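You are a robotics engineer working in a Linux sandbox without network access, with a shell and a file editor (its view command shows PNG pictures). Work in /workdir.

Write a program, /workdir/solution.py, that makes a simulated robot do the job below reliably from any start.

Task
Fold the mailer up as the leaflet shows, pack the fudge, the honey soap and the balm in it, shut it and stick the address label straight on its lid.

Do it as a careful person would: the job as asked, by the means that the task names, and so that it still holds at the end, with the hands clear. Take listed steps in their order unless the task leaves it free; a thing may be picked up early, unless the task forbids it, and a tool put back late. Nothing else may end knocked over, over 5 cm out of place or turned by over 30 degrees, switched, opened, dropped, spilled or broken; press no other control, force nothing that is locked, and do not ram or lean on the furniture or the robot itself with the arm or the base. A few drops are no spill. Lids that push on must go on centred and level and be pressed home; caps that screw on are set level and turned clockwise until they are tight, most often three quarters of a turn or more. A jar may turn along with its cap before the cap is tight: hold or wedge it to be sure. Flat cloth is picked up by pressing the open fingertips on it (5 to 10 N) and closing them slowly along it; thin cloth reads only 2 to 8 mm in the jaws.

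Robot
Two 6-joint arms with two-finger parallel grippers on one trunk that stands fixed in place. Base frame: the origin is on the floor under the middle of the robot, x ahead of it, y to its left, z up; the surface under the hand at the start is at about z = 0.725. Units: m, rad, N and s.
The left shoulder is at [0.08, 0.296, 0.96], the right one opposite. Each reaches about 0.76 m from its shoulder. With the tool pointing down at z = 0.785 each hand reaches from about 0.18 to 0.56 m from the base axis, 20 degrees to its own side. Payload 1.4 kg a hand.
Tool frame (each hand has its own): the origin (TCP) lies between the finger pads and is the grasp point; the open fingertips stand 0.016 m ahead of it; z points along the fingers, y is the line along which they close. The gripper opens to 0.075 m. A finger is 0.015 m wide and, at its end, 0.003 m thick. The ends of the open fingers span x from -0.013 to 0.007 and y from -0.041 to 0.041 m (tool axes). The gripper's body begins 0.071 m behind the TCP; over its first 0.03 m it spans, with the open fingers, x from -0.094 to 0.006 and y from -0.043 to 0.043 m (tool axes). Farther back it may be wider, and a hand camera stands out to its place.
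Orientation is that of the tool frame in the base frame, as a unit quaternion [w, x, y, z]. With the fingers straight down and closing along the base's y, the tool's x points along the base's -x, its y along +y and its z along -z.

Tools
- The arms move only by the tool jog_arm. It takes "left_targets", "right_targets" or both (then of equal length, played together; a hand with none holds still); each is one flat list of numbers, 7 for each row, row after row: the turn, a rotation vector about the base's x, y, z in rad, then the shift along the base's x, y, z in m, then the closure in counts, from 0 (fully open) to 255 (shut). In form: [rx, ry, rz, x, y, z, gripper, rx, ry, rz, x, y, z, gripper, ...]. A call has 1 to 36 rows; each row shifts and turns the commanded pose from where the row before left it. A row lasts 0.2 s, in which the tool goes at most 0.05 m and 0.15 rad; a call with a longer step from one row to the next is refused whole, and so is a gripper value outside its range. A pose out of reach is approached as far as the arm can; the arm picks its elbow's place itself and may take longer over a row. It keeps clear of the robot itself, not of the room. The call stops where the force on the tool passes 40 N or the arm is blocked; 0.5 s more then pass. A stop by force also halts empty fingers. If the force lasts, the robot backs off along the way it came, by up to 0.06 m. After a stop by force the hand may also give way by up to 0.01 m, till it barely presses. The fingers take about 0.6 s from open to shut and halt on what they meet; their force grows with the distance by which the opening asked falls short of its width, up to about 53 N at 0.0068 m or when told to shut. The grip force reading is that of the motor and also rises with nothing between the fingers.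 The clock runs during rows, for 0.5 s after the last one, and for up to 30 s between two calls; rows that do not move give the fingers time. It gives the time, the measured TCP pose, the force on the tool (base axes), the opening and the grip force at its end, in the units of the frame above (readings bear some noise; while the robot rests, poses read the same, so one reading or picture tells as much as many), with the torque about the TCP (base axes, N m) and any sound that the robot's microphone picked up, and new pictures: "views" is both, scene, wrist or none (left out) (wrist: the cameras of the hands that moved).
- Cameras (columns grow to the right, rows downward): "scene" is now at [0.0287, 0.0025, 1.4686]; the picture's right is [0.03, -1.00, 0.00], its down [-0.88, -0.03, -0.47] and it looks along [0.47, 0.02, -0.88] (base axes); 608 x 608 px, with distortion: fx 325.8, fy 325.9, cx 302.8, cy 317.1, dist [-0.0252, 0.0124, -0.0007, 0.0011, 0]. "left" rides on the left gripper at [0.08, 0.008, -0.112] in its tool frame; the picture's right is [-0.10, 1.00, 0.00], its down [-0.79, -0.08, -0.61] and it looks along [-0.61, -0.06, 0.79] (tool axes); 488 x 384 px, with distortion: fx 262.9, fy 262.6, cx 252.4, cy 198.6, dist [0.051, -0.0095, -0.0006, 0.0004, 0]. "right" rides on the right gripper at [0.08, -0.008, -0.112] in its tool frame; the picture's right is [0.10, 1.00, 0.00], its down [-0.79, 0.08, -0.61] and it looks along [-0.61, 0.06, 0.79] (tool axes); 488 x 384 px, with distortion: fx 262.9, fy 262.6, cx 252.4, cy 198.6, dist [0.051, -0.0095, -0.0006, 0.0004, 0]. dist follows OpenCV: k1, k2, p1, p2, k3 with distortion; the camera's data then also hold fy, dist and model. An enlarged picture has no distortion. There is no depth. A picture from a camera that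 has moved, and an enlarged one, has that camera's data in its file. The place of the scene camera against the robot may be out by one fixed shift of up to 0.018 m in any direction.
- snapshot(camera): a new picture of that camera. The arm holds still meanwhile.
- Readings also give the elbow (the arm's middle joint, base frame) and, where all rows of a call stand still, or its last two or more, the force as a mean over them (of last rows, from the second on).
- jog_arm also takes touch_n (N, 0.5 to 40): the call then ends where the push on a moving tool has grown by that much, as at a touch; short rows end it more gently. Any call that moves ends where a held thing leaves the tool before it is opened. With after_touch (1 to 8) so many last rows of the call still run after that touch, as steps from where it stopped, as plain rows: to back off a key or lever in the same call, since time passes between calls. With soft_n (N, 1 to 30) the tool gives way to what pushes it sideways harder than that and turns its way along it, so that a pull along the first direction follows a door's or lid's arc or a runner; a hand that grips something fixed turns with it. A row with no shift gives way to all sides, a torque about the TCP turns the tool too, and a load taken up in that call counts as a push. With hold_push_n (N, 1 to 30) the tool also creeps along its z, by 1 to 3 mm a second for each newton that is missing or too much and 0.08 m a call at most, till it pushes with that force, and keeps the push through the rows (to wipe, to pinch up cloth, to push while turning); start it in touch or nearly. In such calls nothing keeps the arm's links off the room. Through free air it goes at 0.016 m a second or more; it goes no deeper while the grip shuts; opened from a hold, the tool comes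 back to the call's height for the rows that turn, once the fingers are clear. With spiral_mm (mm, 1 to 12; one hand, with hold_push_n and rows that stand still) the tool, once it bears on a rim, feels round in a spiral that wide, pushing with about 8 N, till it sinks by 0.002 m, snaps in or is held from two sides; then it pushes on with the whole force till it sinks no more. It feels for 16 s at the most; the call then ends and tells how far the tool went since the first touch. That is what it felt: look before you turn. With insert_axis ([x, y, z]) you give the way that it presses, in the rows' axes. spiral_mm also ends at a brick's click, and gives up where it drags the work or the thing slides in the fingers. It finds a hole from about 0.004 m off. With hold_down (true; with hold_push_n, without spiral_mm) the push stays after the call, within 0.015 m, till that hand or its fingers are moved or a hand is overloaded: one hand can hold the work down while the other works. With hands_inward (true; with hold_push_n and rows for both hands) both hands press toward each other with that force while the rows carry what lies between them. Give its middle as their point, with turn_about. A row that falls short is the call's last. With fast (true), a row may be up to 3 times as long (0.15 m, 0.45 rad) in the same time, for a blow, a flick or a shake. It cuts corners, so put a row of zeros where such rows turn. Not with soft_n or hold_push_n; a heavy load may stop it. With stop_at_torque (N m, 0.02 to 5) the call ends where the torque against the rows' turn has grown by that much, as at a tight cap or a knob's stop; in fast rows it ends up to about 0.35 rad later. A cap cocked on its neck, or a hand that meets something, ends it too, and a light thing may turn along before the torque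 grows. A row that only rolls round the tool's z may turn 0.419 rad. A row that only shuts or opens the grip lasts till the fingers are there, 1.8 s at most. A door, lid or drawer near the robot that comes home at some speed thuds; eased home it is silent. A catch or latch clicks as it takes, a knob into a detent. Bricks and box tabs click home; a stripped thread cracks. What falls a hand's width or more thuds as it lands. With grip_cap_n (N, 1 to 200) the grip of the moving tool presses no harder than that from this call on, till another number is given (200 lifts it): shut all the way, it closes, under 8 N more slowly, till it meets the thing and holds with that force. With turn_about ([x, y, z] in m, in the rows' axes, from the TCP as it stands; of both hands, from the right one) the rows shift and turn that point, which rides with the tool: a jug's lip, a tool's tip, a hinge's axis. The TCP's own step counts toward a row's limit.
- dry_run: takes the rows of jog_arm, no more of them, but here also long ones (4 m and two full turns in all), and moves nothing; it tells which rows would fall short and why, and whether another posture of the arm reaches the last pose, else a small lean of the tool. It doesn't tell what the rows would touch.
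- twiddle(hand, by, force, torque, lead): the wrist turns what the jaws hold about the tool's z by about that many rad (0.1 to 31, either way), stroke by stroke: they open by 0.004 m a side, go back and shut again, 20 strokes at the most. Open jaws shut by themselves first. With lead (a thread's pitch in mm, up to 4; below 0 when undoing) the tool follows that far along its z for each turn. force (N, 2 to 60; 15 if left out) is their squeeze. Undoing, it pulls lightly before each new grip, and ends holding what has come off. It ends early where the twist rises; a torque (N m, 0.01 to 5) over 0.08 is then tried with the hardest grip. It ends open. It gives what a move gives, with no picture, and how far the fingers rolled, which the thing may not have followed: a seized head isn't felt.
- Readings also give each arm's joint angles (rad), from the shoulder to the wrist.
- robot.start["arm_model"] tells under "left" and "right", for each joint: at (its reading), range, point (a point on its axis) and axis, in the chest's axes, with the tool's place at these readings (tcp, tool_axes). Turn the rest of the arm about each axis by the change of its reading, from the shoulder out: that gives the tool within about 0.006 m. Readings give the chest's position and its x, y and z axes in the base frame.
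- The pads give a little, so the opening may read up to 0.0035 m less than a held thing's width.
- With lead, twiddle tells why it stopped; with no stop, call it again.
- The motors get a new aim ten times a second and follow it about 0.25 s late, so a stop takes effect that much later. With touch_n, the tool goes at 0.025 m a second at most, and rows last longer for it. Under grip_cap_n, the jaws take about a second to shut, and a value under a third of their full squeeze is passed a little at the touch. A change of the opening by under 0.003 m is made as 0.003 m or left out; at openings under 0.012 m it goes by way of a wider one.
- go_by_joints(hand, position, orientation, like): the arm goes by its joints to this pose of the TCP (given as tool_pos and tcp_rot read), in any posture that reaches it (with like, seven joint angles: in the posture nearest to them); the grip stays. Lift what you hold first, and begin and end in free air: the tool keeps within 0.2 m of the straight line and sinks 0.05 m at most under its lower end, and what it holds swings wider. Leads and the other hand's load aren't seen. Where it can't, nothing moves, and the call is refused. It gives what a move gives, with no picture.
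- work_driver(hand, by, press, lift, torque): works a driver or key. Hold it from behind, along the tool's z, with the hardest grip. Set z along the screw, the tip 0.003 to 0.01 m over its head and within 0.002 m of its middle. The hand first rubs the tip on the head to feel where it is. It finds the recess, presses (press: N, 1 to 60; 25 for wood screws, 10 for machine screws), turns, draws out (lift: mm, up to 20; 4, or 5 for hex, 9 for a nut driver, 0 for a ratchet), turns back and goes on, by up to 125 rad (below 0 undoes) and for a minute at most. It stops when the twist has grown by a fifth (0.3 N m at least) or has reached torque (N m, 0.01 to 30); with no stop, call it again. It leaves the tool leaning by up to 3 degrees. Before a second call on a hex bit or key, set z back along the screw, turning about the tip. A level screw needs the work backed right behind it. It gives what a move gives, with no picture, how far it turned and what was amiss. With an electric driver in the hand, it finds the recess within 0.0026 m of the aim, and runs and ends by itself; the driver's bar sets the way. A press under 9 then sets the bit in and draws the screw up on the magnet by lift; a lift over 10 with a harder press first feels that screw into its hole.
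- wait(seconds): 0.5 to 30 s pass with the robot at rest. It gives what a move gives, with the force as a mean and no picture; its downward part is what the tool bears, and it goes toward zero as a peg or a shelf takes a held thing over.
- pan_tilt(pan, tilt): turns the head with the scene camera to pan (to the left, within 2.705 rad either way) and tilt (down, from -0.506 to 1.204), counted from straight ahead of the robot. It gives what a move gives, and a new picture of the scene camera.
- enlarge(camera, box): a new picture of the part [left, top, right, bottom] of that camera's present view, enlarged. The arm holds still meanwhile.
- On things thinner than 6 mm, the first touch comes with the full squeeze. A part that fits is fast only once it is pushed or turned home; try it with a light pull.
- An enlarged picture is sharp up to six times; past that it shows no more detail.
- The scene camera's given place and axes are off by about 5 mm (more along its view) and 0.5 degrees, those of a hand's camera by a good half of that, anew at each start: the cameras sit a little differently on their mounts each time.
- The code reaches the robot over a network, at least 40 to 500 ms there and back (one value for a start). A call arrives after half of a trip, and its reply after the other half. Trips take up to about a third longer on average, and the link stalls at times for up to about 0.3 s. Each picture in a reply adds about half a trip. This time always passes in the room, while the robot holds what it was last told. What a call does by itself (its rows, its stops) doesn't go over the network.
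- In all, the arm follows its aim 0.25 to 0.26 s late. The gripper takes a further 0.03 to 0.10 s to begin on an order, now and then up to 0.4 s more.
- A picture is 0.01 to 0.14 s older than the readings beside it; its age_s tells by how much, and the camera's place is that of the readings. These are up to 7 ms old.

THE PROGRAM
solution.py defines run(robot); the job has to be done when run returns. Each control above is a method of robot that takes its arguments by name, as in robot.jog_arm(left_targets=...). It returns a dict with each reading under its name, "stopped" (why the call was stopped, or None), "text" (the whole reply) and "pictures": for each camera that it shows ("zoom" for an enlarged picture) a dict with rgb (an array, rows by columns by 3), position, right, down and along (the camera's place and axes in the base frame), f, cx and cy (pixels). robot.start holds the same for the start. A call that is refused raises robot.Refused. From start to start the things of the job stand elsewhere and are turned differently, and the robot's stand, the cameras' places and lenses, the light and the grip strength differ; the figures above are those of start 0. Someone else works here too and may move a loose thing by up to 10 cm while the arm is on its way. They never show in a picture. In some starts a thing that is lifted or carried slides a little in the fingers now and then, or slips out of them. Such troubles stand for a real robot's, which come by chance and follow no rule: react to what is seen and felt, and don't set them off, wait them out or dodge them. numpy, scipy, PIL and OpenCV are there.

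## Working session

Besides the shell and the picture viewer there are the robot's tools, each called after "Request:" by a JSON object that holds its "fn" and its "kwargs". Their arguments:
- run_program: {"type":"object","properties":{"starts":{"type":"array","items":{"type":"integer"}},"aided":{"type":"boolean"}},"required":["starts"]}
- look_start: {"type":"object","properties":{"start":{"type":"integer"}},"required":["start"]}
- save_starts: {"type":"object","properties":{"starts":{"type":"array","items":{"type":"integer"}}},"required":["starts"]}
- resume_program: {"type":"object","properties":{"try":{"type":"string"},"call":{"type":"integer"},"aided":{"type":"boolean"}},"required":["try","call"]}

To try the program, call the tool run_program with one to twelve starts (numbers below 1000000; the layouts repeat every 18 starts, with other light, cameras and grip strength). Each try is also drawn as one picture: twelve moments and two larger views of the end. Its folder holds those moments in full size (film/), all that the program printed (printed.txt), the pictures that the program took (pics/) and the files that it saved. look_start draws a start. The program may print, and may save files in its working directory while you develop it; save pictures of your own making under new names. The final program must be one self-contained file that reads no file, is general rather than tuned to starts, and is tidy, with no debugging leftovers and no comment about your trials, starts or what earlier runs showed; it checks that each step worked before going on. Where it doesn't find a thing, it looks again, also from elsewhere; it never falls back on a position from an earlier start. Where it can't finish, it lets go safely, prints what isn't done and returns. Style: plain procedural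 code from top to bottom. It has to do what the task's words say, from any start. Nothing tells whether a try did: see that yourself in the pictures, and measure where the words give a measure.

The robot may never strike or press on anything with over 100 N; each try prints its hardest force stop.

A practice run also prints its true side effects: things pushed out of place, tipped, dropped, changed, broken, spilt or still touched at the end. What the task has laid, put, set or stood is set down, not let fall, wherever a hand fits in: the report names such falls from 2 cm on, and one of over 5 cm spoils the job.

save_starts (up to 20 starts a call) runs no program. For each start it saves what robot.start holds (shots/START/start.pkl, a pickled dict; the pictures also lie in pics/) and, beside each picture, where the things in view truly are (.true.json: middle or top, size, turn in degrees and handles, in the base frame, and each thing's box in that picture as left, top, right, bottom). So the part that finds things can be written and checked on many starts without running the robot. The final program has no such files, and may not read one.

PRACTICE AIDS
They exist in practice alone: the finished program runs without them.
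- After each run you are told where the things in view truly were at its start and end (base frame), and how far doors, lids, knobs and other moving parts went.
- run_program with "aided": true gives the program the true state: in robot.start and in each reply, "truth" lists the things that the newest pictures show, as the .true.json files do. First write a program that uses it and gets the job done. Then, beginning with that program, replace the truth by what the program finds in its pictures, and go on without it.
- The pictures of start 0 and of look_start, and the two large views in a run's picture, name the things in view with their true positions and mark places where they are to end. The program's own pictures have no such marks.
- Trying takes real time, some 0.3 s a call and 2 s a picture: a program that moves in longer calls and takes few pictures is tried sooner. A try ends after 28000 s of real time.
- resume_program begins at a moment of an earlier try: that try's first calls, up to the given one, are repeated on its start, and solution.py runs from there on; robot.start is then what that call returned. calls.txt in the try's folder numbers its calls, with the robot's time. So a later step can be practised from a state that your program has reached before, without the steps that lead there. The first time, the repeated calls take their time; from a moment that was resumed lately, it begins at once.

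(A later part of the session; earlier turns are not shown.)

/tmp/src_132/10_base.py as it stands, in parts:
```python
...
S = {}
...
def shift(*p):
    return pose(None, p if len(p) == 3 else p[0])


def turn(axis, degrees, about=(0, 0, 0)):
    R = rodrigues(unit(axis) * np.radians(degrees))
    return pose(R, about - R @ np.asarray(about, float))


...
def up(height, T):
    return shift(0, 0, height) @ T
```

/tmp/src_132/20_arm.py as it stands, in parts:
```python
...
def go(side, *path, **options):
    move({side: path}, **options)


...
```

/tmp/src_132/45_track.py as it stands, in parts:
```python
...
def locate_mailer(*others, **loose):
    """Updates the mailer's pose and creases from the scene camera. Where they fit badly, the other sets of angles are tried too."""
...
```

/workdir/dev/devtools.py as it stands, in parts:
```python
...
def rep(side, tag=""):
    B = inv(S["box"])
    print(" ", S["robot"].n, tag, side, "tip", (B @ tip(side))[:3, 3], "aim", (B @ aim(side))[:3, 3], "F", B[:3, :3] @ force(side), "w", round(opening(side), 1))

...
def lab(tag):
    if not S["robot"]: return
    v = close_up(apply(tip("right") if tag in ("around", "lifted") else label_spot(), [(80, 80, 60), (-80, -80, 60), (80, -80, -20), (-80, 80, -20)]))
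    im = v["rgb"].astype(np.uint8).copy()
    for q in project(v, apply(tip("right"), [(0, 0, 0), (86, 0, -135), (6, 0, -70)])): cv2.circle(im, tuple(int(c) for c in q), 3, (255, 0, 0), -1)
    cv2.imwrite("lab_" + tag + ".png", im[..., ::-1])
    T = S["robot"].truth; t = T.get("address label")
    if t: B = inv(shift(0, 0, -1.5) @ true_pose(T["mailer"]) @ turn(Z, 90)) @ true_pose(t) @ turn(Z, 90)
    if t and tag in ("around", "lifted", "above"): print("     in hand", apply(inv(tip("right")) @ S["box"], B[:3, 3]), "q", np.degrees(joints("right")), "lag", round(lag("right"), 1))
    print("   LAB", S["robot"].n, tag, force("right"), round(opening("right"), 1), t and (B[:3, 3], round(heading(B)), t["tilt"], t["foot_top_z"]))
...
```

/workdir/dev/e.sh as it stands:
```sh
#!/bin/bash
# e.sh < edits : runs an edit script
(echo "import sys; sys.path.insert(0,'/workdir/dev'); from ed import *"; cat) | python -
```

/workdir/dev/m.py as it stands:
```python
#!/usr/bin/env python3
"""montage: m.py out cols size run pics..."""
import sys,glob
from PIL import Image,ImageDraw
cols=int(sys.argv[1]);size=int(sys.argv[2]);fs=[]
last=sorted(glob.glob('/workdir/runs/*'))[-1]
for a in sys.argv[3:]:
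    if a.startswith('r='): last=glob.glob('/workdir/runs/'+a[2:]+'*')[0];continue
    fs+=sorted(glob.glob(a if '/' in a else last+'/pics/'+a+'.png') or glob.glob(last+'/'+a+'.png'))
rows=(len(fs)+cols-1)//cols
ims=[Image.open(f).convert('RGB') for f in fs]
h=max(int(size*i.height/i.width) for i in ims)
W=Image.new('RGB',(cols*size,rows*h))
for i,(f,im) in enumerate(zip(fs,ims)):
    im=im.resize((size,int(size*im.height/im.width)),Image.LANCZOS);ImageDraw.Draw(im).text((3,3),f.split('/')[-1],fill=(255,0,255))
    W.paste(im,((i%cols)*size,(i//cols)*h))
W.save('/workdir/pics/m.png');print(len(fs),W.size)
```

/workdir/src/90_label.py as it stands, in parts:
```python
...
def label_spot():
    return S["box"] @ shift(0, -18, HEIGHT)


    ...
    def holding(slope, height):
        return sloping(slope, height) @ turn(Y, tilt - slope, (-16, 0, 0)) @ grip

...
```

Request:
{"fn": "resume_program", "kwargs": {"try": "130_start52", "call": 598, "aided": true}}

```text
start 52: the program ran to its end; ended at 1130 s after 70 calls; force stops 0; side effects: none; picture: runs/137_start52/film.png
truly, at the start (base frame, m): mailer middle [0.351, -0.007, 0.726], turned -115.0 degrees; fudge middle [0.506, 0.279, 0.734], turned 34.0 degrees; mailer inside top [0.355, -0.008, 0.728], turned -115.0 degrees; honey soap middle [0.253, 0.307, 0.734], turned 83.0 degrees; balm middle [0.331, 0.482, 0.734], turned 98.0 degrees; address label middle [0.372, -0.367, 0.8], turned -74.0 degrees; label feeder middle [0.41, -0.356, 0.762], turned -74.0 degrees; mailer left inner wall middle [0.434, 0.169, 0.726], turned to 0.0 degrees (shut 90.0, open 0.0); mailer left wall top middle [0.419, 0.138, 0.726], turned to 0.0 degrees (shut 90.0, open 0.0); mailer left front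 ear middle [0.322, 0.134, 0.726], turned to -0.0 degrees (shut 90.0, open 0.0); mailer left outer wall middle [0.404, 0.106, 0.726], turned to -0.0 degrees (shut 90.0, open 0.0); mailer left back ear middle [0.478, 0.06, 0.726], turned to 0.0 degrees (shut 90.0, open 0.0); mailer right lid wing middle [0.464, -0.176, 0.726], turned to 0.0 degrees (shut 90.0, open 0.0); mailer right inner wall middle [0.268, -0.182, 0.726], turned to 0.0 degrees (shut 90.0, open 0.0); mailer right back ear middle [0.381, -0.148, 0.726], turned to 0.0 degrees (shut 90.0, open 0.0); mailer right wall top middle [0.283, -0.151, 0.726], turned to 0.0 degrees (shut 90.0, open 0.0)
truly, at the end (base frame, m): mailer middle [0.384, -0.059, 0.726], turned -81.0 degrees; address label middle [0.391, -0.081, 0.791], turned -78.0 degrees; label feeder middle [0.411, -0.356, 0.762], turned -74.0 degrees; mailer right wall top middle [0.398, -0.148, 0.789], turned to 90.7 degrees (shut 90.0, open 0.0); mailer right front ear middle [0.366, -0.153, 0.757], turned to 89.5 degrees (shut 90.0, open 0.0); mailer right outer wall middle [0.398, -0.152, 0.758], turned to 89.6 degrees (shut 90.0, open 0.0); mailer right inner wall middle [0.397, -0.144, 0.758], turned to 88.6 degrees (shut 90.0, open 0.0); mailer right lid wing middle [0.397, -0.138, 0.764], turned to 95.0 degrees (shut 90.0, open 0.0)
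truly, parts that move: mailer left inner wall turns from 90 (shut) to 0 (open) degrees: 0 at the start, 0 to 92.7 on the way, 92.7 at the end; mailer left wall top turns from 90 (shut) to 0 (open) degrees: 0 at the start, 0 to 86.6 on the way, 86.6 at the end; mailer left front ear turns from 90 (shut) to 0 (open) degrees: -0 at the start, -0 to 89.5 on the way, 89.5 at the end; mailer left outer wall turns from 90 (shut) to 0 (open) degrees: -0 at the start, -0 to 89.6 on the way, 89.6 at the end; mailer left back ear turns from 90 (shut) to 0 (open) degrees: 0 at the start, 0 to 0 on the way, 0 at the end; mailer right lid wing turns from 90 (shut) to 0 (open) degrees: 0 at the start, 0 to 95.1 on the way, 95 at the end; mailer right inner wall turns from 90 (shut) to 0 (open) degrees: 0 at the start, 0 to 88.6 on the way, 88.6 at the end; mailer right back ear turns from 90 (shut) to 0 (open) degrees: 0 at the start, 0 to 0 on the way, 0 at the end
ALL DONE
```

Request:
{"fn": "resume_program", "kwargs": {"try": "129_start35", "call": 600, "aided": true}}

```text
start 35: the program ran to its end; ended at 1194 s after 66 calls; force stops 0; side effects: none; picture: runs/138_start35/film.png
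truly, at the start (base frame, m): mailer middle [0.371, 0.065, 0.726], turned -106.0 degrees; fudge middle [0.63, 0.26, 0.734], turned 62.0 degrees; mailer inside top [0.375, 0.064, 0.728], turned -106.0 degrees; honey soap middle [0.499, 0.432, 0.734], turned 93.0 degrees; balm middle [0.287, 0.353, 0.734], turned 31.0 degrees; address label middle [0.368, -0.361, 0.8], turned -88.0 degrees; label feeder middle [0.408, -0.36, 0.762], turned -88.0 degrees; mailer left front ear middle [0.32, 0.2, 0.726], turned to -0.0 degrees (shut 90.0, open 0.0); mailer left wall top middle [0.416, 0.219, 0.726], turned to 0.0 degrees (shut 90.0, open 0.0); mailer left inner wall middle [0.425, 0.252, 0.726], turned to 0.0 degrees (shut 90.0, open 0.0); mailer left outer wall middle [0.406, 0.185, 0.726], turned to -0.0 degrees (shut 90.0, open 0.0); mailer front wall middle [0.287, 0.09, 0.726], turned to 0.0 degrees (shut 90.0, open 0.0); mailer left back ear middle [0.487, 0.152, 0.726], turned to 0.0 degrees (shut 90.0, open 0.0); mailer right inner wall middle [0.317, -0.121, 0.726], turned to 0.0 degrees (shut 90.0, open 0.0); mailer back wall middle [0.456, 0.041, 0.726], turned to -0.0 degrees (shut 90.0, open 0.0); mailer right front ear middle [0.256, -0.021, 0.726], turned to -0.0 degrees (shut 90.0, open 0.0)
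truly, at the end (base frame, m): mailer middle [0.396, 0.004, 0.726], turned -88.0 degrees; address label middle [0.418, -0.016, 0.79], turned -87.0 degrees; label feeder middle [0.408, -0.36, 0.762], turned -88.0 degrees
truly, parts that move: mailer left front ear turns from 90 (shut) to 0 (open) degrees: -0 at the start, -0 to 89.5 on the way, 89.5 at the end; mailer left wall top turns from 90 (shut) to 0 (open) degrees: 0 at the start, 0 to 90 on the way, 89.9 at the end; mailer left inner wall turns from 90 (shut) to 0 (open) degrees: 0 at the start, 0 to 89.4 on the way, 89.4 at the end; mailer left outer wall turns from 90 (shut) to 0 (open) degrees: -0 at the start, -0 to 89.6 on the way, 89.6 at the end; mailer front wall turns from 90 (shut) to 0 (open) degrees: 0 at the start, 0 to 89.4 on the way, 89.4 at the end; mailer left back ear turns from 90 (shut) to 0 (open) degrees: 0 at the start, 0 to 0 on the way, 0 at the end; mailer right inner wall turns from 90 (shut) to 0 (open) degrees: 0 at the start, 0 to 87.4 on the way, 87.4 at the end; mailer back wall turns from 90 (shut) to 0 (open) degrees: -0 at the start, -0 to 91.2 on the way, 91 at the end
ALL DONE
```

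Request:
{"fn": "resume_program", "kwargs": {"try": "130_start41", "call": 669, "aided": true}}

```text
start 41: the program ran to its end; ended at 1309 s after 72 calls; force stops 1, the hardest at 40 N; side effects: none; picture: runs/139_start41/film.png
truly, at the start (base frame, m): mailer middle [0.306, -0.028, 0.726], turned -120.0 degrees; fudge middle [0.445, 0.267, 0.734], turned 16.0 degrees; mailer inside top [0.309, -0.03, 0.728], turned -120.0 degrees; honey soap middle [0.288, 0.272, 0.734], turned 141.0 degrees; balm middle [0.5, 0.152, 0.734], turned 79.0 degrees; address label middle [0.359, -0.339, 0.8], turned -110.0 degrees; mailer back wall middle [0.382, -0.072, 0.726], turned to -0.0 degrees (shut 90.0, open 0.0); mailer right back ear middle [0.323, -0.171, 0.726], turned to 0.0 degrees (shut 90.0, open 0.0); mailer right outer wall middle [0.243, -0.137, 0.726], turned to -0.0 degrees (shut 90.0, open 0.0); mailer front wall middle [0.23, 0.016, 0.726], turned to 0.0 degrees (shut 90.0, open 0.0); mailer lid middle [0.457, -0.116, 0.726], turned to -0.0 degrees (shut 90.0, open 0.0); mailer right wall top middle [0.226, -0.167, 0.726], turned to 0.0 degrees (shut 90.0, open 0.0); mailer left back ear middle [0.438, 0.028, 0.726], turned to 0.0 degrees (shut 90.0, open 0.0); mailer left outer wall middle [0.368, 0.08, 0.726], turned to -0.0 degrees (shut 90.0, open 0.0); mailer right front ear middle [0.173, -0.084, 0.726], turned to -0.0 degrees (shut 90.0, open 0.0); mailer right lid wing middle [0.404, -0.207, 0.726], turned to 0.0 degrees (shut 90.0, open 0.0)
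truly, at the end (base frame, m): mailer middle [0.383, 0.04, 0.726], turned -88.0 degrees; address label middle [0.391, 0.021, 0.789], turned -88.0 degrees; label feeder middle [0.398, -0.354, 0.762], turned -110.0 degrees; mailer left wall top middle [0.38, 0.13, 0.79], turned to 88.6 degrees (shut 90.0, open 0.0); mailer left front ear middle [0.349, 0.129, 0.757], turned to 89.5 degrees (shut 90.0, open 0.0); mailer left outer wall middle [0.38, 0.134, 0.758], turned to 89.6 degrees (shut 90.0, open 0.0); mailer left inner wall middle [0.38, 0.127, 0.759], turned to 90.7 degrees (shut 90.0, open 0.0); mailer left lid wing middle [0.382, 0.121, 0.764], turned to 94.2 degrees (shut 90.0, open 0.0)
truly, parts that move: mailer back wall turns from 90 (shut) to 0 (open) degrees: -0 at the start, -0 to 91.2 on the way, 91 at the end; mailer right back ear turns from 90 (shut) to 0 (open) degrees: 0 at the start, 0 to 0 on the way, 0 at the end; mailer right outer wall turns from 90 (shut) to 0 (open) degrees: -0 at the start, -0 to 89.6 on the way, 89.6 at the end; mailer front wall turns from 90 (shut) to 0 (open) degrees: 0 at the start, 0 to 89.4 on the way, 89.4 at the end; mailer lid turns from 90 (shut) to 0 (open) degrees: -0 at the start, -0 to 91.4 on the way, 91.3 at the end; mailer right wall top turns from 90 (shut) to 0 (open) degrees: 0 at the start, 0 to 91.8 on the way, 91.7 at the end; mailer left back ear turns from 90 (shut) to 0 (open) degrees: 0 at the start, 0 to 0 on the way, 0 at the end; mailer left outer wall turns from 90 (shut) to 0 (open) degrees: -0 at the start, -0 to 89.6 on the way, 89.6 at the end
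FAILED stick the label on stopped in row 5 (right hand): the force on the tool passed its limit at 40 N (the readings are from
ALL DONE
```

```bash
cd /workdir; for d in runs/13[7-9]*; do echo == $d; grep -E "place|LAB|slide|on lid|Could|SHORT|stop|sits|^T " $d/log.txt | cut -c1-130; done
```

```text
== runs/137_start52
   LAB 610 around [0.  2.  1.5] 48.6 (array([ -51.6, -302.8,   75.5]), 8, 0, [0.799, 0.801])
   LAB 613 lifted [ 1.4  0.4 -2.5] 0.4 (array([ -53.8, -303.5,  136.5]), 7, 45, [0.831, 0.891])
   slide 0.67 [-0.  -0.4  1.9] -3.0
   LAB 618 above [-0.2  0.2  2. ] 0.4 (array([ 17.2, -21.6, 106.5]), -1, 51, [0.798, 0.863])
   slide 0.55 [ 5.6 -8.6  0. ] 5.4
   LAB 623 flat [ 0.5 -1.1  4.6] 0.4 (array([  8. , -29.4,  77.5]), 8, 8, [0.788, 0.816])
T 623  box[382, -59, 726],-82,0 B=91 F=89 Lfe=90 Li=93 Lw=94 Lo=90 Lt=87 L=91 Ri=89 Rw=95 Ro=90 Rt=91 T=88
   slide 0.69 [ 6.6 -1.1  0. ] 2.4
   LAB 629 flat [-1.4 -1.5  3.6] 0.4 (array([  7.7, -21.5,  75.5]), 2, 4, [0.788, 0.812])
T 629  box[383, -59, 726],-81,0 B=91 F=89 Lfe=90 Li=93 Lw=94 Lo=90 Lt=87 L=91 Ri=89 Rw=95 Ro=90 Rt=91 T=88
   LAB 633 pinned [-0.8  0.   4.2] 0.4 (array([  7.6, -22.5,  74.5]), 2, 2, [0.788, 0.81])
   LAB 641 left [ 0.6  0.2 -0.7] 8.6 (array([  2.5, -22.7,  65.5]), 3, 2, [0.788, 0.793])
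   LAB 666 pressed [-0.7  0.5 -0.7] 8.6 (array([  3.5, -22.8,  66.5]), 3, 2, [0.788, 0.793])
   on lid 0.89 [ 3.4 -3.4] 2.4
== runs/138_start35
   LAB 607 around [ 0.5 -0.9 -0.7] 48.4 (array([ -62.2, -365.2,   75.5]), -1, 0, [0.799, 0.801])
   LAB 610 lifted [-0.4  2.3 -0.7] 0.2 (array([ -66.1, -364. ,  134.5]), -2, 45, [0.829, 0.889])
   slide 0.69 [ 0.  -1.5  0.4] -0.5
   LAB 615 above [0.7 0.  2.6] 0.2 (array([  6.8, -22.4,  94.5]), -1, 32, [0.797, 0.841])
   slide 0.68 [ 6.2 -6.6  0. ] 6.9
   LAB 620 flat [-0.4 -0.3  4.4] 0.2 (array([  4.6, -27.3,  71.5]), 7, 3, [0.788, 0.804])
T 620  box[412, 7, 726],-87,0 B=91 F=89 Lfe=90 Li=89 Lw=97 Lo=90 Lt=90 L=91 Ri=87 Rw=94 Ro=90 Rt=92 T=88
   slide 0.71 [ 7.  -2.2  0. ] 0.6
   LAB 626 flat [-0.2 -0.5  3.6] 0.2 (array([ 22.4, -18.8,  72.5]), 2, 1, [0.79, 0.803])
T 626  box[396, 3, 726],-88,0 B=91 F=89 Lfe=90 Li=89 Lw=97 Lo=90 Lt=90 L=90 Ri=87 Rw=94 Ro=90 Rt=92 T=90
   LAB 630 pinned [1.4 0.3 1.1] 0.2 (array([ 22.3, -19.8,  71.5]), 1, 1, [0.79, 0.803])
   [SHORT] 632 right row 6 (row 6: the arm would meet the robot's body; short by 0.004 m and 0.0 rad)
   LAB 639 left [ 1.6 -1.6  1.4] 8.4 (array([ 21.3, -20.8,  65.5]), 1, 2, [0.788, 0.792])
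   LAB 664 pressed [ 0.2  1.1 -0.2] 8.4 (array([ 21.3, -20.8,  65.5]), 1, 2, [0.788, 0.792])
   on lid 0.79 [20.  0.] 0.6
The label sits 20 mm and 1 degrees off its place.
== runs/139_start41
   LAB 676 around [ 1.6  0.8 -1.6] 55.5 (array([ -26. , -380. ,   75.5]), -20, 0, [0.799, 0.801])
   [stop] 677 stopped in row 5 (right hand): the force on the tool passed its limit at 40 N (the readings are from after the stop)
Could not stick the label on: stopped in row 5 (right hand): the force on the tool passed its limit at 40 N (the readings are from
T 678  box[385, 41, 726],-90,0 B=91 F=89 Li=91 Lw=94 Lo=90 Lt=89 L=91 Ri=88 Rw=94 Ro=90 Rt=92 T=88
T 687  box[385, 41, 726],-90,0 Lfe=90 Li=91 Lw=94 Lo=90 Lt=89
   on lid 0.0 [0. 0.] 0.0
   slide 0.46 [ 0.  -2.5  1.9] 2.9
   LAB 693 above [-0.2 -2.   2.3] 0.4 (array([ 13. , -21. ,  98.5]), 2, 41, [0.795, 0.851])
   slide 0.65 [ 6.7 -7.6  0. ] 5.4
   LAB 698 flat [0.3 0.1 2.1] 0.4 (array([  8. , -28. ,  73.5]), 6, 4, [0.789, 0.808])
T 698  B=91 F=89 Li=91 Lw=94 Lo=90 Lt=89 L=91 Ri=88 Rw=94 Ro=90 Rt=92
   slide 0.59 [ 7.4 -0.8  0. ] 1.5
   LAB 704 flat [-0.6 -0.9  3.3] 0.4 (array([  9. , -20. ,  75.5]), 2, 1, [0.791, 0.809])
T 704  B=91 F=89 Li=91 Lw=94 Lo=90 Lt=89 L=88 Ri=88 Ro=90 Rt=92
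   LAB 708 pinned [1.6 0.3 0.2] 0.4 (array([  8. , -20. ,  72.5]), 2, 2, [0.789, 0.806])
   LAB 716 left [ 1.7 -1.1 -0.2] 8.4 (array([  7.3, -19.3,  64.5]), 0, 2, [0.787, 0.791])
   LAB 739 pressed [ 1.2 -0.5 -0.6] 8.4 (array([  7.3, -19.3,  64.5]), 0, 2, [0.787, 0.791])
   on lid 0.85 [ 7.6 -0.4] 0.6
```

```bash
cd /workdir && dev/e.sh <<'E'
rep('''def pinching(label, way, tilt, bent):
    """The fingers round the label's free end, tilted by one angle while that end is bent up by another."""''',
'''def pinching(label, way, tilt, bent, width=0.0):
    """The fingers, opened by width, with the lower one under the label's free end; they are tilted by one angle, the end is bent up by another."""''')
rep('''turn(Y, tilt) @ shift(12, 0, 0) @ turn(Z, swing)''','''turn(Y, tilt) @ shift(12, 0, width / 2) @ turn(Z, swing)''')
rep('''    S["way"] = way
    go("right", *[(pinching(label, way, tilt, tilt * s), width * (1 - s)) for s in (0.25, 0.5, 0.75, 1)], settle=3, grip_cap_n=200)
''','''    go("right", up(-8, pinching(label, way, tilt, 0, width)), *[pinching(label, way, tilt, bent, width) for bent in np.linspace(0, tilt, 4)], speed=40)
    lab("bent")  #D
    S["way"] = way
    go("right", (pinching(label, way, tilt, tilt), 0.0), speed=20, settle=3, grip_cap_n=200)
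    lab("shut")  #D
''')
rep('''    """Pinches the end that stands out from the feeder and peels the label off."""''','''    """Bends up the end that stands out from the feeder, pinches it and peels the label off."""''')
rep('''holding(droop, 10), speed=25)
        grip =''','''holding(droop, 10), speed=25)
            locate_mailer(lid=3)
            spot = label_spot()
        grip =''')
E
sed -i 's/tag in ("around", "lifted") else/tag in ("around", "bent", "shut", "lifted") else/; s/tag in ("around", "lifted", "above")/tag in ("around", "shut", "lifted", "above")/' dev/devtools.py
V='(None,2)' python dev/build.py r 130_start52 shut 130_start41 shut 129_start35 shut 129_start48 shut
```

```text
resume 130_start52 call 598
resume 130_start41 call 669
resume 129_start35 call 600
resume 129_start48 call 621
```

Request:
{"fn": "resume_program", "kwargs": {"try": "130_start41", "call": 669, "aided": true}}

```text
start 41: the program ran to its end; ended at 1293 s after 60 calls; force stops 0; side effects: none; picture: runs/140_start41/film.png
truly, at the start (base frame, m): mailer middle [0.306, -0.028, 0.726], turned -120.0 degrees; fudge middle [0.445, 0.267, 0.734], turned 16.0 degrees; mailer inside top [0.309, -0.03, 0.728], turned -120.0 degrees; honey soap middle [0.288, 0.272, 0.734], turned 141.0 degrees; balm middle [0.5, 0.152, 0.734], turned 79.0 degrees; address label middle [0.359, -0.339, 0.8], turned -110.0 degrees; mailer back wall middle [0.382, -0.072, 0.726], turned to -0.0 degrees (shut 90.0, open 0.0); mailer right back ear middle [0.323, -0.171, 0.726], turned to 0.0 degrees (shut 90.0, open 0.0); mailer right outer wall middle [0.243, -0.137, 0.726], turned to -0.0 degrees (shut 90.0, open 0.0); mailer front wall middle [0.23, 0.016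, 0.726], turned to 0.0 degrees (shut 90.0, open 0.0); mailer lid middle [0.457, -0.116, 0.726], turned to -0.0 degrees (shut 90.0, open 0.0); mailer right wall top middle [0.226, -0.167, 0.726], turned to 0.0 degrees (shut 90.0, open 0.0); mailer left back ear middle [0.438, 0.028, 0.726], turned to 0.0 degrees (shut 90.0, open 0.0); mailer left outer wall middle [0.368, 0.08, 0.726], turned to -0.0 degrees (shut 90.0, open 0.0); mailer right front ear middle [0.173, -0.084, 0.726], turned to -0.0 degrees (shut 90.0, open 0.0); mailer right lid wing middle [0.404, -0.207, 0.726], turned to 0.0 degrees (shut 90.0, open 0.0)
truly, at the end (base frame, m): mailer middle [0.383, 0.041, 0.726], turned -89.0 degrees; address label middle [0.382, 0.02, 0.789], turned -89.0 degrees; label feeder middle [0.397, -0.353, 0.762], turned -110.0 degrees; mailer left wall top middle [0.382, 0.131, 0.79], turned to 88.6 degrees (shut 90.0, open 0.0); mailer left front ear middle [0.35, 0.13, 0.757], turned to 89.5 degrees (shut 90.0, open 0.0); mailer left outer wall middle [0.382, 0.134, 0.758], turned to 89.6 degrees (shut 90.0, open 0.0); mailer left inner wall middle [0.382, 0.127, 0.759], turned to 90.7 degrees (shut 90.0, open 0.0); mailer left lid wing middle [0.383, 0.121, 0.764], turned to 94.2 degrees (shut 90.0, open 0.0)
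truly, parts that move: mailer back wall turns from 90 (shut) to 0 (open) degrees: -0 at the start, -0 to 91.2 on the way, 91 at the end; mailer right back ear turns from 90 (shut) to 0 (open) degrees: 0 at the start, 0 to 0 on the way, 0 at the end; mailer right outer wall turns from 90 (shut) to 0 (open) degrees: -0 at the start, -0 to 89.6 on the way, 89.6 at the end; mailer front wall turns from 90 (shut) to 0 (open) degrees: 0 at the start, 0 to 89.4 on the way, 89.4 at the end; mailer lid turns from 90 (shut) to 0 (open) degrees: -0 at the start, -0 to 91.4 on the way, 91.4 at the end; mailer right wall top turns from 90 (shut) to 0 (open) degrees: 0 at the start, 0 to 91.8 on the way, 91.7 at the end; mailer left back ear turns from 90 (shut) to 0 (open) degrees: 0 at the start, 0 to 0 on the way, 0 at the end; mailer left outer wall turns from 90 (shut) to 0 (open) degrees: -0 at the start, -0 to 89.6 on the way, 89.6 at the end
ALL DONE
```

Request:
{"fn": "resume_program", "kwargs": {"try": "129_start35", "call": 600, "aided": true}}

```text
start 35: the program ran to its end; ended at 1194 s after 67 calls; force stops 0; side effects: none; picture: runs/141_start35/film.png
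truly, at the start (base frame, m): mailer middle [0.371, 0.065, 0.726], turned -106.0 degrees; fudge middle [0.63, 0.26, 0.734], turned 62.0 degrees; mailer inside top [0.375, 0.064, 0.728], turned -106.0 degrees; honey soap middle [0.499, 0.432, 0.734], turned 93.0 degrees; balm middle [0.287, 0.353, 0.734], turned 31.0 degrees; address label middle [0.368, -0.361, 0.8], turned -88.0 degrees; label feeder middle [0.408, -0.36, 0.762], turned -88.0 degrees; mailer left front ear middle [0.32, 0.2, 0.726], turned to -0.0 degrees (shut 90.0, open 0.0); mailer left wall top middle [0.416, 0.219, 0.726], turned to 0.0 degrees (shut 90.0, open 0.0); mailer left inner wall middle [0.425, 0.252, 0.726], turned to 0.0 degrees (shut 90.0, open 0.0); mailer left outer wall middle [0.406, 0.185, 0.726], turned to -0.0 degrees (shut 90.0, open 0.0); mailer front wall middle [0.287, 0.09, 0.726], turned to 0.0 degrees (shut 90.0, open 0.0); mailer left back ear middle [0.487, 0.152, 0.726], turned to 0.0 degrees (shut 90.0, open 0.0); mailer right inner wall middle [0.317, -0.121, 0.726], turned to 0.0 degrees (shut 90.0, open 0.0); mailer back wall middle [0.456, 0.041, 0.726], turned to -0.0 degrees (shut 90.0, open 0.0); mailer right front ear middle [0.256, -0.021, 0.726], turned to -0.0 degrees (shut 90.0, open 0.0)
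truly, at the end (base frame, m): mailer middle [0.411, 0.007, 0.726], turned -87.0 degrees; address label middle [0.411, -0.014, 0.789], turned -87.0 degrees; label feeder middle [0.408, -0.36, 0.762], turned -88.0 degrees
truly, parts that move: mailer left front ear turns from 90 (shut) to 0 (open) degrees: -0 at the start, -0 to 89.5 on the way, 89.5 at the end; mailer left wall top turns from 90 (shut) to 0 (open) degrees: 0 at the start, 0 to 90 on the way, 89.9 at the end; mailer left inner wall turns from 90 (shut) to 0 (open) degrees: 0 at the start, 0 to 89.4 on the way, 89.4 at the end; mailer left outer wall turns from 90 (shut) to 0 (open) degrees: -0 at the start, -0 to 89.6 on the way, 89.6 at the end; mailer front wall turns from 90 (shut) to 0 (open) degrees: 0 at the start, 0 to 89.4 on the way, 89.4 at the end; mailer left back ear turns from 90 (shut) to 0 (open) degrees: 0 at the start, 0 to 0 on the way, 0 at the end; mailer right inner wall turns from 90 (shut) to 0 (open) degrees: 0 at the start, 0 to 87.4 on the way, 87.4 at the end; mailer back wall turns from 90 (shut) to 0 (open) degrees: -0 at the start, -0 to 91.2 on the way, 91 at the end
ALL DONE
```

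```bash
cd /workdir; for d in runs/14[01]*; do echo == $d; grep -E "place|LAB|slide|on lid|Could|SHORT|stop|sits|in hand" $d/log.txt | cut -c1-130; done; python dev/m.py 3 480 r=140 lab_around lab_bent lab_shut r=141 lab_around lab_bent lab_shut
```

```text
== runs/140_start41
     in hand [ -4.  -31.7  17.9] q [ 25.9  17.6 155.7 -14.4 130.2 -46.1] lag 1.1
   LAB 676 around [ 1.7  0.9 -1.9] 55.5 (array([ -26. , -380. ,   75.5]), -20, 0, [0.799, 0.801])
   LAB 678 bent [-0.7  0.  -2.8] 55.5 (array([ -24. , -381. ,   84.5]), -20, 0, [0.8, 0.817])
     in hand [ -4.1 -20.1  19.6] q [ 24.4  12.9 153.5  -8.7 129.9 -48. ] lag 2.4
   LAB 680 shut [ 0.7 -1.8  3.2] 0.4 (array([ -23. , -380. ,   85.5]), -20, 0, [0.8, 0.821])
     in hand [-5.7  2.4 27.8] q [ 24.3  -5.  147.1  15.5 130.  -48. ] lag 3.0
   LAB 682 lifted [ 0.5 -0.4 -1.7] 0.4 (array([ -33. , -377. ,  136.5]), -20, 50, [0.829, 0.894])
   slide 0.42 [-0.  -1.  -0.6] 0.0
     in hand [-4.4  5.1 23.5] q [ 65.8  47.3  84.8  39.9 144.2 -20.2] lag 1.6
   LAB 687 above [ 0.4 -0.1  1.3] 0.4 (array([  5. , -21. , 105.5]), 0, 41, [0.803, 0.857])
   slide 0.52 [-1.  -1.2  0. ] 0.6
   LAB 692 flat [ 0.8 -0.5  1.2] 0.4 (array([  1. , -20. ,  75.5]), 1, 3, [0.79, 0.81])
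   LAB 696 pinned [ 1.2 -0.6 -0.4] 0.4 (array([  0. , -21. ,  73.5]), 1, 0, [0.789, 0.807])
   LAB 704 left [ 1.2 -0.6 -1.3] 8.7 (array([ -1.4, -21. ,  64.5]), 0, 2, [0.787, 0.791])
   LAB 727 pressed [ 0.6 -0.1 -0.4] 8.7 (array([ -1.4, -21. ,  64.5]), 0, 2, [0.787, 0.791])
   on lid 0.84 [-2.4 -1. ] 0.6
== runs/141_start35
     in hand [-6.8 27.3 18. ] q [-45.7  21.4 156.3 -23.6  43.6  44.1] lag 0.9
   LAB 607 around [ 0.4 -1.  -2.7] 48.4 (array([ -62.2, -365.2,   75.5]), -1, 0, [0.799, 0.801])
   LAB 609 bent [-1.4 -0.4 -2. ] 48.4 (array([ -61.2, -365.3,   82.5]), -1, 0, [0.8, 0.815])
     in hand [-8.8 16.4 20.3] q [-44.4  16.3 155.5 -19.5  43.4  46.3] lag 3.3
   LAB 611 shut [1.4 2.8 0.5] 0.2 (array([ -59.2, -365.4,   85.5]), -1, 1, [0.8, 0.82])
     in hand [-10.1  -4.3  25.5] q [-44.2  -3.9 149.8   7.1  43.9  46.4] lag 1.8
   LAB 613 lifted [ 0.9  1.3 -2.9] 0.2 (array([ -70.1, -363.8,  137.5]), -1, 45, [0.832, 0.892])
   slide 0.73 [ 0.  -2.  -4.1] -0.0
     in hand [-11.   -5.6  25.2] q [ 44.7  29.7 152.2 -64.5 111.4 105.9] lag 0.4
   LAB 618 above [-0.1 -0.1  2.8] 0.2 (array([  1.8, -22.1,  96.5]), 0, 32, [0.799, 0.843])
   slide 0.7 [-1. -1.  0.] -0.0
   LAB 623 flat [ 0.3 -0.2  2. ] 0.2 (array([ -0.1, -21. ,  70.5]), 0, 4, [0.789, 0.802])
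   LAB 627 pinned [0.1 0.9 0.6] 0.2 (array([ -0.1, -21. ,  70.5]), 0, 2, [0.789, 0.801])
   [SHORT] 629 right row 7 (row 7: the arm would meet the robot's body; short by 0.003 m and 0.0 rad)
   LAB 636 left [ 2.  -2.1  1.8] 8.6 (array([ -0.1, -21. ,  65.5]), 0, 2, [0.788, 0.791])
   LAB 665 pressed [ 0.2 -1.4 -0.1] 8.6 (array([ -1.1, -21. ,  64.5]), 0, 2, [0.788, 0.791])
   on lid 0.9 [-1.4 -1. ] -0.0
6 (1440, 960)
```

View /workdir/pics/m.png

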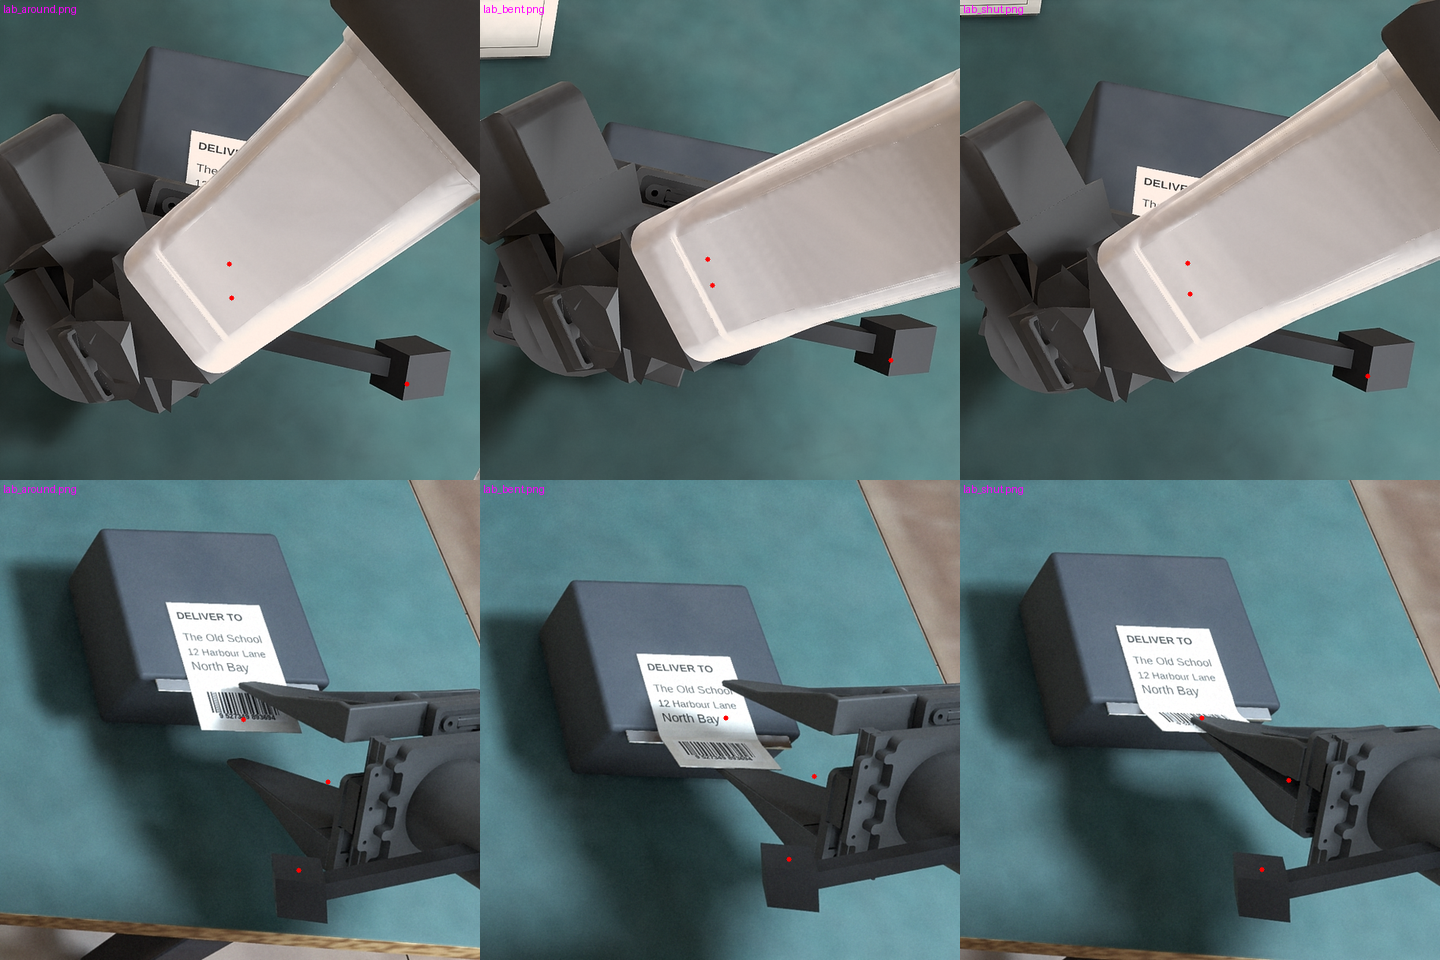

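Request:
{"fn": "run_program", "kwargs": {"starts": [53,54,55,56,57,58,59,60,61,62,63,64], "aided": true}}

```text
start 53: the program ran to its end; ended at 1302 s after 676 calls; force stops 0; side effects: none; picture: runs/142_start53/film.png
truly, at the start (base frame, m): mailer middle [0.371, 0.065, 0.726], turned -106.0 degrees; fudge middle [0.63, 0.26, 0.734], turned 62.0 degrees; mailer inside top [0.375, 0.064, 0.728], turned -106.0 degrees; honey soap middle [0.499, 0.432, 0.734], turned 93.0 degrees; balm middle [0.287, 0.354, 0.734], turned 31.0 degrees; address label middle [0.368, -0.361, 0.8], turned -88.0 degrees; mailer right front ear middle [0.256, -0.021, 0.726], turned to -0.0 degrees (shut 90.0, open 0.0); mailer right outer wall middle [0.337, -0.055, 0.726], turned to -0.0 degrees (shut 90.0, open 0.0); mailer right wall top middle [0.327, -0.088, 0.726], turned to 0.0 degrees (shut 90.0, open 0.0); mailer right inner wall middle [0.317, -0.121, 0.726], turned to 0.0 degrees (shut 90.0, open 0.0); mailer front wall middle [0.287, 0.09, 0.726], turned to 0.0 degrees (shut 90.0, open 0.0); mailer right back ear middle [0.423, -0.069, 0.726], turned to 0.0 degrees (shut 90.0, open 0.0); mailer left front ear middle [0.32, 0.2, 0.726], turned to -0.0 degrees (shut 90.0, open 0.0); mailer back wall middle [0.456, 0.041, 0.726], turned to -0.0 degrees (shut 90.0, open 0.0); mailer left wall top middle [0.416, 0.219, 0.726], turned to 0.0 degrees (shut 90.0, open 0.0); mailer left inner wall middle [0.425, 0.252, 0.726], turned to 0.0 degrees (shut 90.0, open 0.0)
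truly, at the end (base frame, m): mailer middle [0.372, -0.029, 0.726], turned -95.0 degrees; balm middle [0.381, 0.017, 0.737], turned -122.0 degrees; address label middle [0.369, -0.047, 0.789], turned -94.0 degrees; label feeder middle [0.408, -0.36, 0.762], turned -88.0 degrees; mailer right wall top middle [0.364, -0.119, 0.789], turned to 91.8 degrees (shut 90.0, open 0.0); mailer right outer wall middle [0.364, -0.122, 0.758], turned to 89.6 degrees (shut 90.0, open 0.0); mailer right front ear middle [0.333, -0.116, 0.757], turned to 89.5 degrees (shut 90.0, open 0.0); mailer right inner wall middle [0.365, -0.115, 0.758], turned to 87.6 degrees (shut 90.0, open 0.0); mailer right lid wing middle [0.366, -0.108, 0.764], turned to 95.6 degrees (shut 90.0, open 0.0)
truly, parts that move: mailer right front ear turns from 90 (shut) to 0 (open) degrees: -0 at the start, -13.1 to 147.5 on the way, 89.5 at the end; mailer right outer wall turns from 90 (shut) to 0 (open) degrees: -0 at the start, -0 to 90.4 on the way, 89.6 at the end; mailer right wall top turns from 90 (shut) to 0 (open) degrees: 0 at the start, 0 to 99.4 on the way, 91.8 at the end; mailer right inner wall turns from 90 (shut) to 0 (open) degrees: 0 at the start, 0 to 116.4 on the way, 87.6 at the end; mailer front wall turns from 90 (shut) to 0 (open) degrees: 0 at the start, 0 to 141.2 on the way, 89.4 at the end; mailer right back ear turns from 90 (shut) to 0 (open) degrees: 0 at the start, -27.7 to 150.1 on the way, 89.5 at the end; mailer left front ear turns from 90 (shut) to 0 (open) degrees: -0 at the start, -13.1 to 151.1 on the way, 89.5 at the end; mailer back wall turns from 90 (shut) to 0 (open) degrees: -0 at the start, -0.1 to 152.8 on the way, 91 at the end
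ALL DONE

start 54: the program ran to its end; ended at 950 s after 536 calls; force stops 0; side effects: none; picture: runs/142_start54/film.png
truly, at the start (base frame, m): mailer middle [0.406, -0.031, 0.726], turned -90.0 degrees; fudge middle [0.55, 0.192, 0.734], turned 158.0 degrees; mailer inside top [0.41, -0.031, 0.728], turned -90.0 degrees; honey soap middle [0.38, 0.367, 0.734], turned -55.0 degrees; balm middle [0.502, 0.295, 0.734], turned 175.0 degrees; address label middle [0.464, -0.336, 0.8], turned -123.0 degrees; mailer front wall middle [0.318, -0.031, 0.726], turned to 0.0 degrees (shut 90.0, open 0.0); mailer right front ear middle [0.319, -0.146, 0.726], turned to -0.0 degrees (shut 90.0, open 0.0); mailer left inner wall middle [0.405, 0.164, 0.726], turned to 0.0 degrees (shut 90.0, open 0.0); mailer left front ear middle [0.319, 0.084, 0.726], turned to -0.0 degrees (shut 90.0, open 0.0); mailer left wall top middle [0.405, 0.129, 0.726], turned to 0.0 degrees (shut 90.0, open 0.0); mailer right outer wall middle [0.406, -0.156, 0.726], turned to -0.0 degrees (shut 90.0, open 0.0); mailer left outer wall middle [0.406, 0.094, 0.726], turned to -0.0 degrees (shut 90.0, open 0.0); mailer right wall top middle [0.406, -0.19, 0.726], turned to 0.0 degrees (shut 90.0, open 0.0); mailer right inner wall middle [0.406, -0.225, 0.726], turned to 0.0 degrees (shut 90.0, open 0.0); mailer back wall middle [0.494, -0.03, 0.726], turned to -0.0 degrees (shut 90.0, open 0.0)
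truly, at the end (base frame, m): mailer middle [0.461, -0.024, 0.726], turned -97.0 degrees; fudge middle [0.559, 0.454, 0.734], turned 136.0 degrees; mailer inside top [0.465, -0.025, 0.728], turned -97.0 degrees; honey soap middle [0.38, 0.367, 0.734], turned -55.0 degrees; balm middle [0.507, 0.365, 0.734], turned 176.0 degrees; address label middle [0.464, -0.336, 0.8], turned -123.0 degrees; label feeder middle [0.498, -0.358, 0.762], turned -123.0 degrees; mailer right inner wall middle [0.438, -0.217, 0.735], turned to 0.3 degrees (shut 90.0, open 0.0); mailer right wall top middle [0.442, -0.183, 0.732], turned to -0.4 degrees (shut 90.0, open 0.0); mailer right outer wall middle [0.446, -0.148, 0.729], turned to 5.0 degrees (shut 90.0, open 0.0); mailer right front ear middle [0.415, -0.111, 0.759], turned to 85.8 degrees (shut 90.0, open 0.0); mailer right lid wing middle [0.552, -0.141, 0.832], turned to 0.2 degrees (shut 90.0, open 0.0)
truly, parts that move: mailer front wall turns from 90 (shut) to 0 (open) degrees: 0 at the start, 0 to 141.2 on the way, 83.2 at the end; mailer right front ear turns from 90 (shut) to 0 (open) degrees: -0 at the start, -13 to 150 on the way, 85.8 at the end; mailer left inner wall turns from 90 (shut) to 0 (open) degrees: 0 at the start, 0 to 112.8 on the way, 40.2 at the end; mailer left front ear turns from 90 (shut) to 0 (open) degrees: -0 at the start, -13 to 149.9 on the way, 86.5 at the end; mailer left wall top turns from 90 (shut) to 0 (open) degrees: 0 at the start, 0 to 97.9 on the way, 43.6 at the end; mailer right outer wall turns from 90 (shut) to 0 (open) degrees: -0 at the start, -0 to 22.7 on the way, 5 at the end; mailer left outer wall turns from 90 (shut) to 0 (open) degrees: -0 at the start, -0.1 to 92.2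 on the way, 52.7 at the end; mailer right wall top turns from 90 (shut) to 0 (open) degrees: 0 at the start, -0.5 to 0.5 on the way, -0.4 at the end
FAILED fold the left ears and side wall the mailer is not where it was
FAILED fold the left ears and side wall the left back ear did not go round
FAILED fold the left ears and side wall the left back ear did not go round
FAILED fold the left ears and side wall the left back ear did not go round
GAVE UP lside fold the left ears and side wall

start 55: the program ran to its end; ended at 1448 s after 702 calls; force stops 1, the hardest at 45 N; side effects: none; picture: runs/142_start55/film.png
truly, at the start (base frame, m): mailer middle [0.337, -0.008, 0.726], turned -115.0 degrees; fudge middle [0.491, 0.413, 0.734], turned 173.0 degrees; mailer inside top [0.341, -0.009, 0.728], turned -115.0 degrees; honey soap middle [0.326, 0.395, 0.734], turned 41.0 degrees; balm middle [0.422, 0.311, 0.734], turned -79.0 degrees; address label middle [0.413, -0.265, 0.8], turned -107.0 degrees; mailer left front ear middle [0.308, 0.133, 0.727], turned to 0.0 degrees (shut 90.0, open 0.0); mailer front wall middle [0.258, 0.03, 0.726], turned to 0.0 degrees (shut 90.0, open 0.0); mailer left inner wall middle [0.42, 0.168, 0.727], turned to 0.0 degrees (shut 90.0, open 0.0); mailer right front ear middle [0.21, -0.075, 0.727], turned to -0.0 degrees (shut 90.0, open 0.0); mailer left wall top middle [0.405, 0.137, 0.727], turned to 0.0 degrees (shut 90.0, open 0.0); mailer right outer wall middle [0.284, -0.121, 0.727], turned to 0.0 degrees (shut 90.0, open 0.0); mailer left outer wall middle [0.391, 0.105, 0.727], turned to 0.0 degrees (shut 90.0, open 0.0); mailer right wall top middle [0.269, -0.152, 0.727], turned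 to 0.0 degrees (shut 90.0, open 0.0); mailer back wall middle [0.417, -0.045, 0.726], turned to 0.0 degrees (shut 90.0, open 0.0); mailer right inner wall middle [0.255, -0.183, 0.727], turned to 0.0 degrees (shut 90.0, open 0.0)
truly, at the end (base frame, m): mailer middle [0.422, 0.039, 0.726], turned -101.0 degrees; fudge middle [0.507, 0.468, 0.734], turned -91.0 degrees; mailer inside top [0.426, 0.038, 0.728], turned -101.0 degrees; honey soap middle [0.326, 0.395, 0.734], turned 41.0 degrees; balm middle [0.386, 0.477, 0.734], turned -34.0 degrees; address label middle [0.413, -0.265, 0.8], turned -107.0 degrees; label feeder middle [0.451, -0.277, 0.762], turned -107.0 degrees; mailer left wall top middle [0.448, 0.168, 0.779], turned to 57.0 degrees (shut 90.0, open 0.0); mailer left inner wall middle [0.443, 0.143, 0.801], turned to 34.0 degrees (shut 90.0, open 0.0); mailer right inner wall middle [0.384, -0.151, 0.733], turned to 0.3 degrees (shut 90.0, open 0.0); mailer left front ear middle [0.405, 0.135, 0.76], turned to 89.0 degrees (shut 90.0, open 0.0); mailer left outer wall middle [0.444, 0.15, 0.751], turned to 51.4 degrees (shut 90.0, open 0.0)
truly, parts that move: mailer left front ear turns from 90 (shut) to 0 (open) degrees: 0 at the start, -11.2 to 153.9 on the way, 89 at the end; mailer front wall turns from 90 (shut) to 0 (open) degrees: 0 at the start, 0 to 140.3 on the way, 82.3 at the end; mailer left inner wall turns from 90 (shut) to 0 (open) degrees: 0 at the start, 0 to 115.4 on the way, 34 at the end; mailer right front ear turns from 90 (shut) to 0 (open) degrees: -0 at the start, -11.2 to 148.8 on the way, 85.3 at the end; mailer left wall top turns from 90 (shut) to 0 (open) degrees: 0 at the start, 0 to 98.7 on the way, 57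 at the end; mailer right outer wall turns from 90 (shut) to 0 (open) degrees: 0 at the start, 0 to 23.3 on the way, 3.9 at the end; mailer left outer wall turns from 90 (shut) to 0 (open) degrees: 0 at the start, -0.1 to 90.4 on the way, 51.4 at the end; mailer right wall top turns from 90 (shut) to 0 (open) degrees: 0 at the start, -0.6 to 0.6 on the way, -0.3 at the end
FAILED fold the left ears and side wall the mailer is not where it was
FAILED fold the left ears and side wall stopped in row 1 (left hand): the force on the tool passed its limit at 45 N (the readings are from 
FAILED fold the left ears and side wall the mailer did not slide where it should
FAILED fold the left ears and side wall the mailer did not slide where it should
GAVE UP lside fold the left ears and side wall

start 56: the program ran to its end; ended at 1287 s after 731 calls; force stops 0; side effects: none; picture: runs/142_start56/film.png
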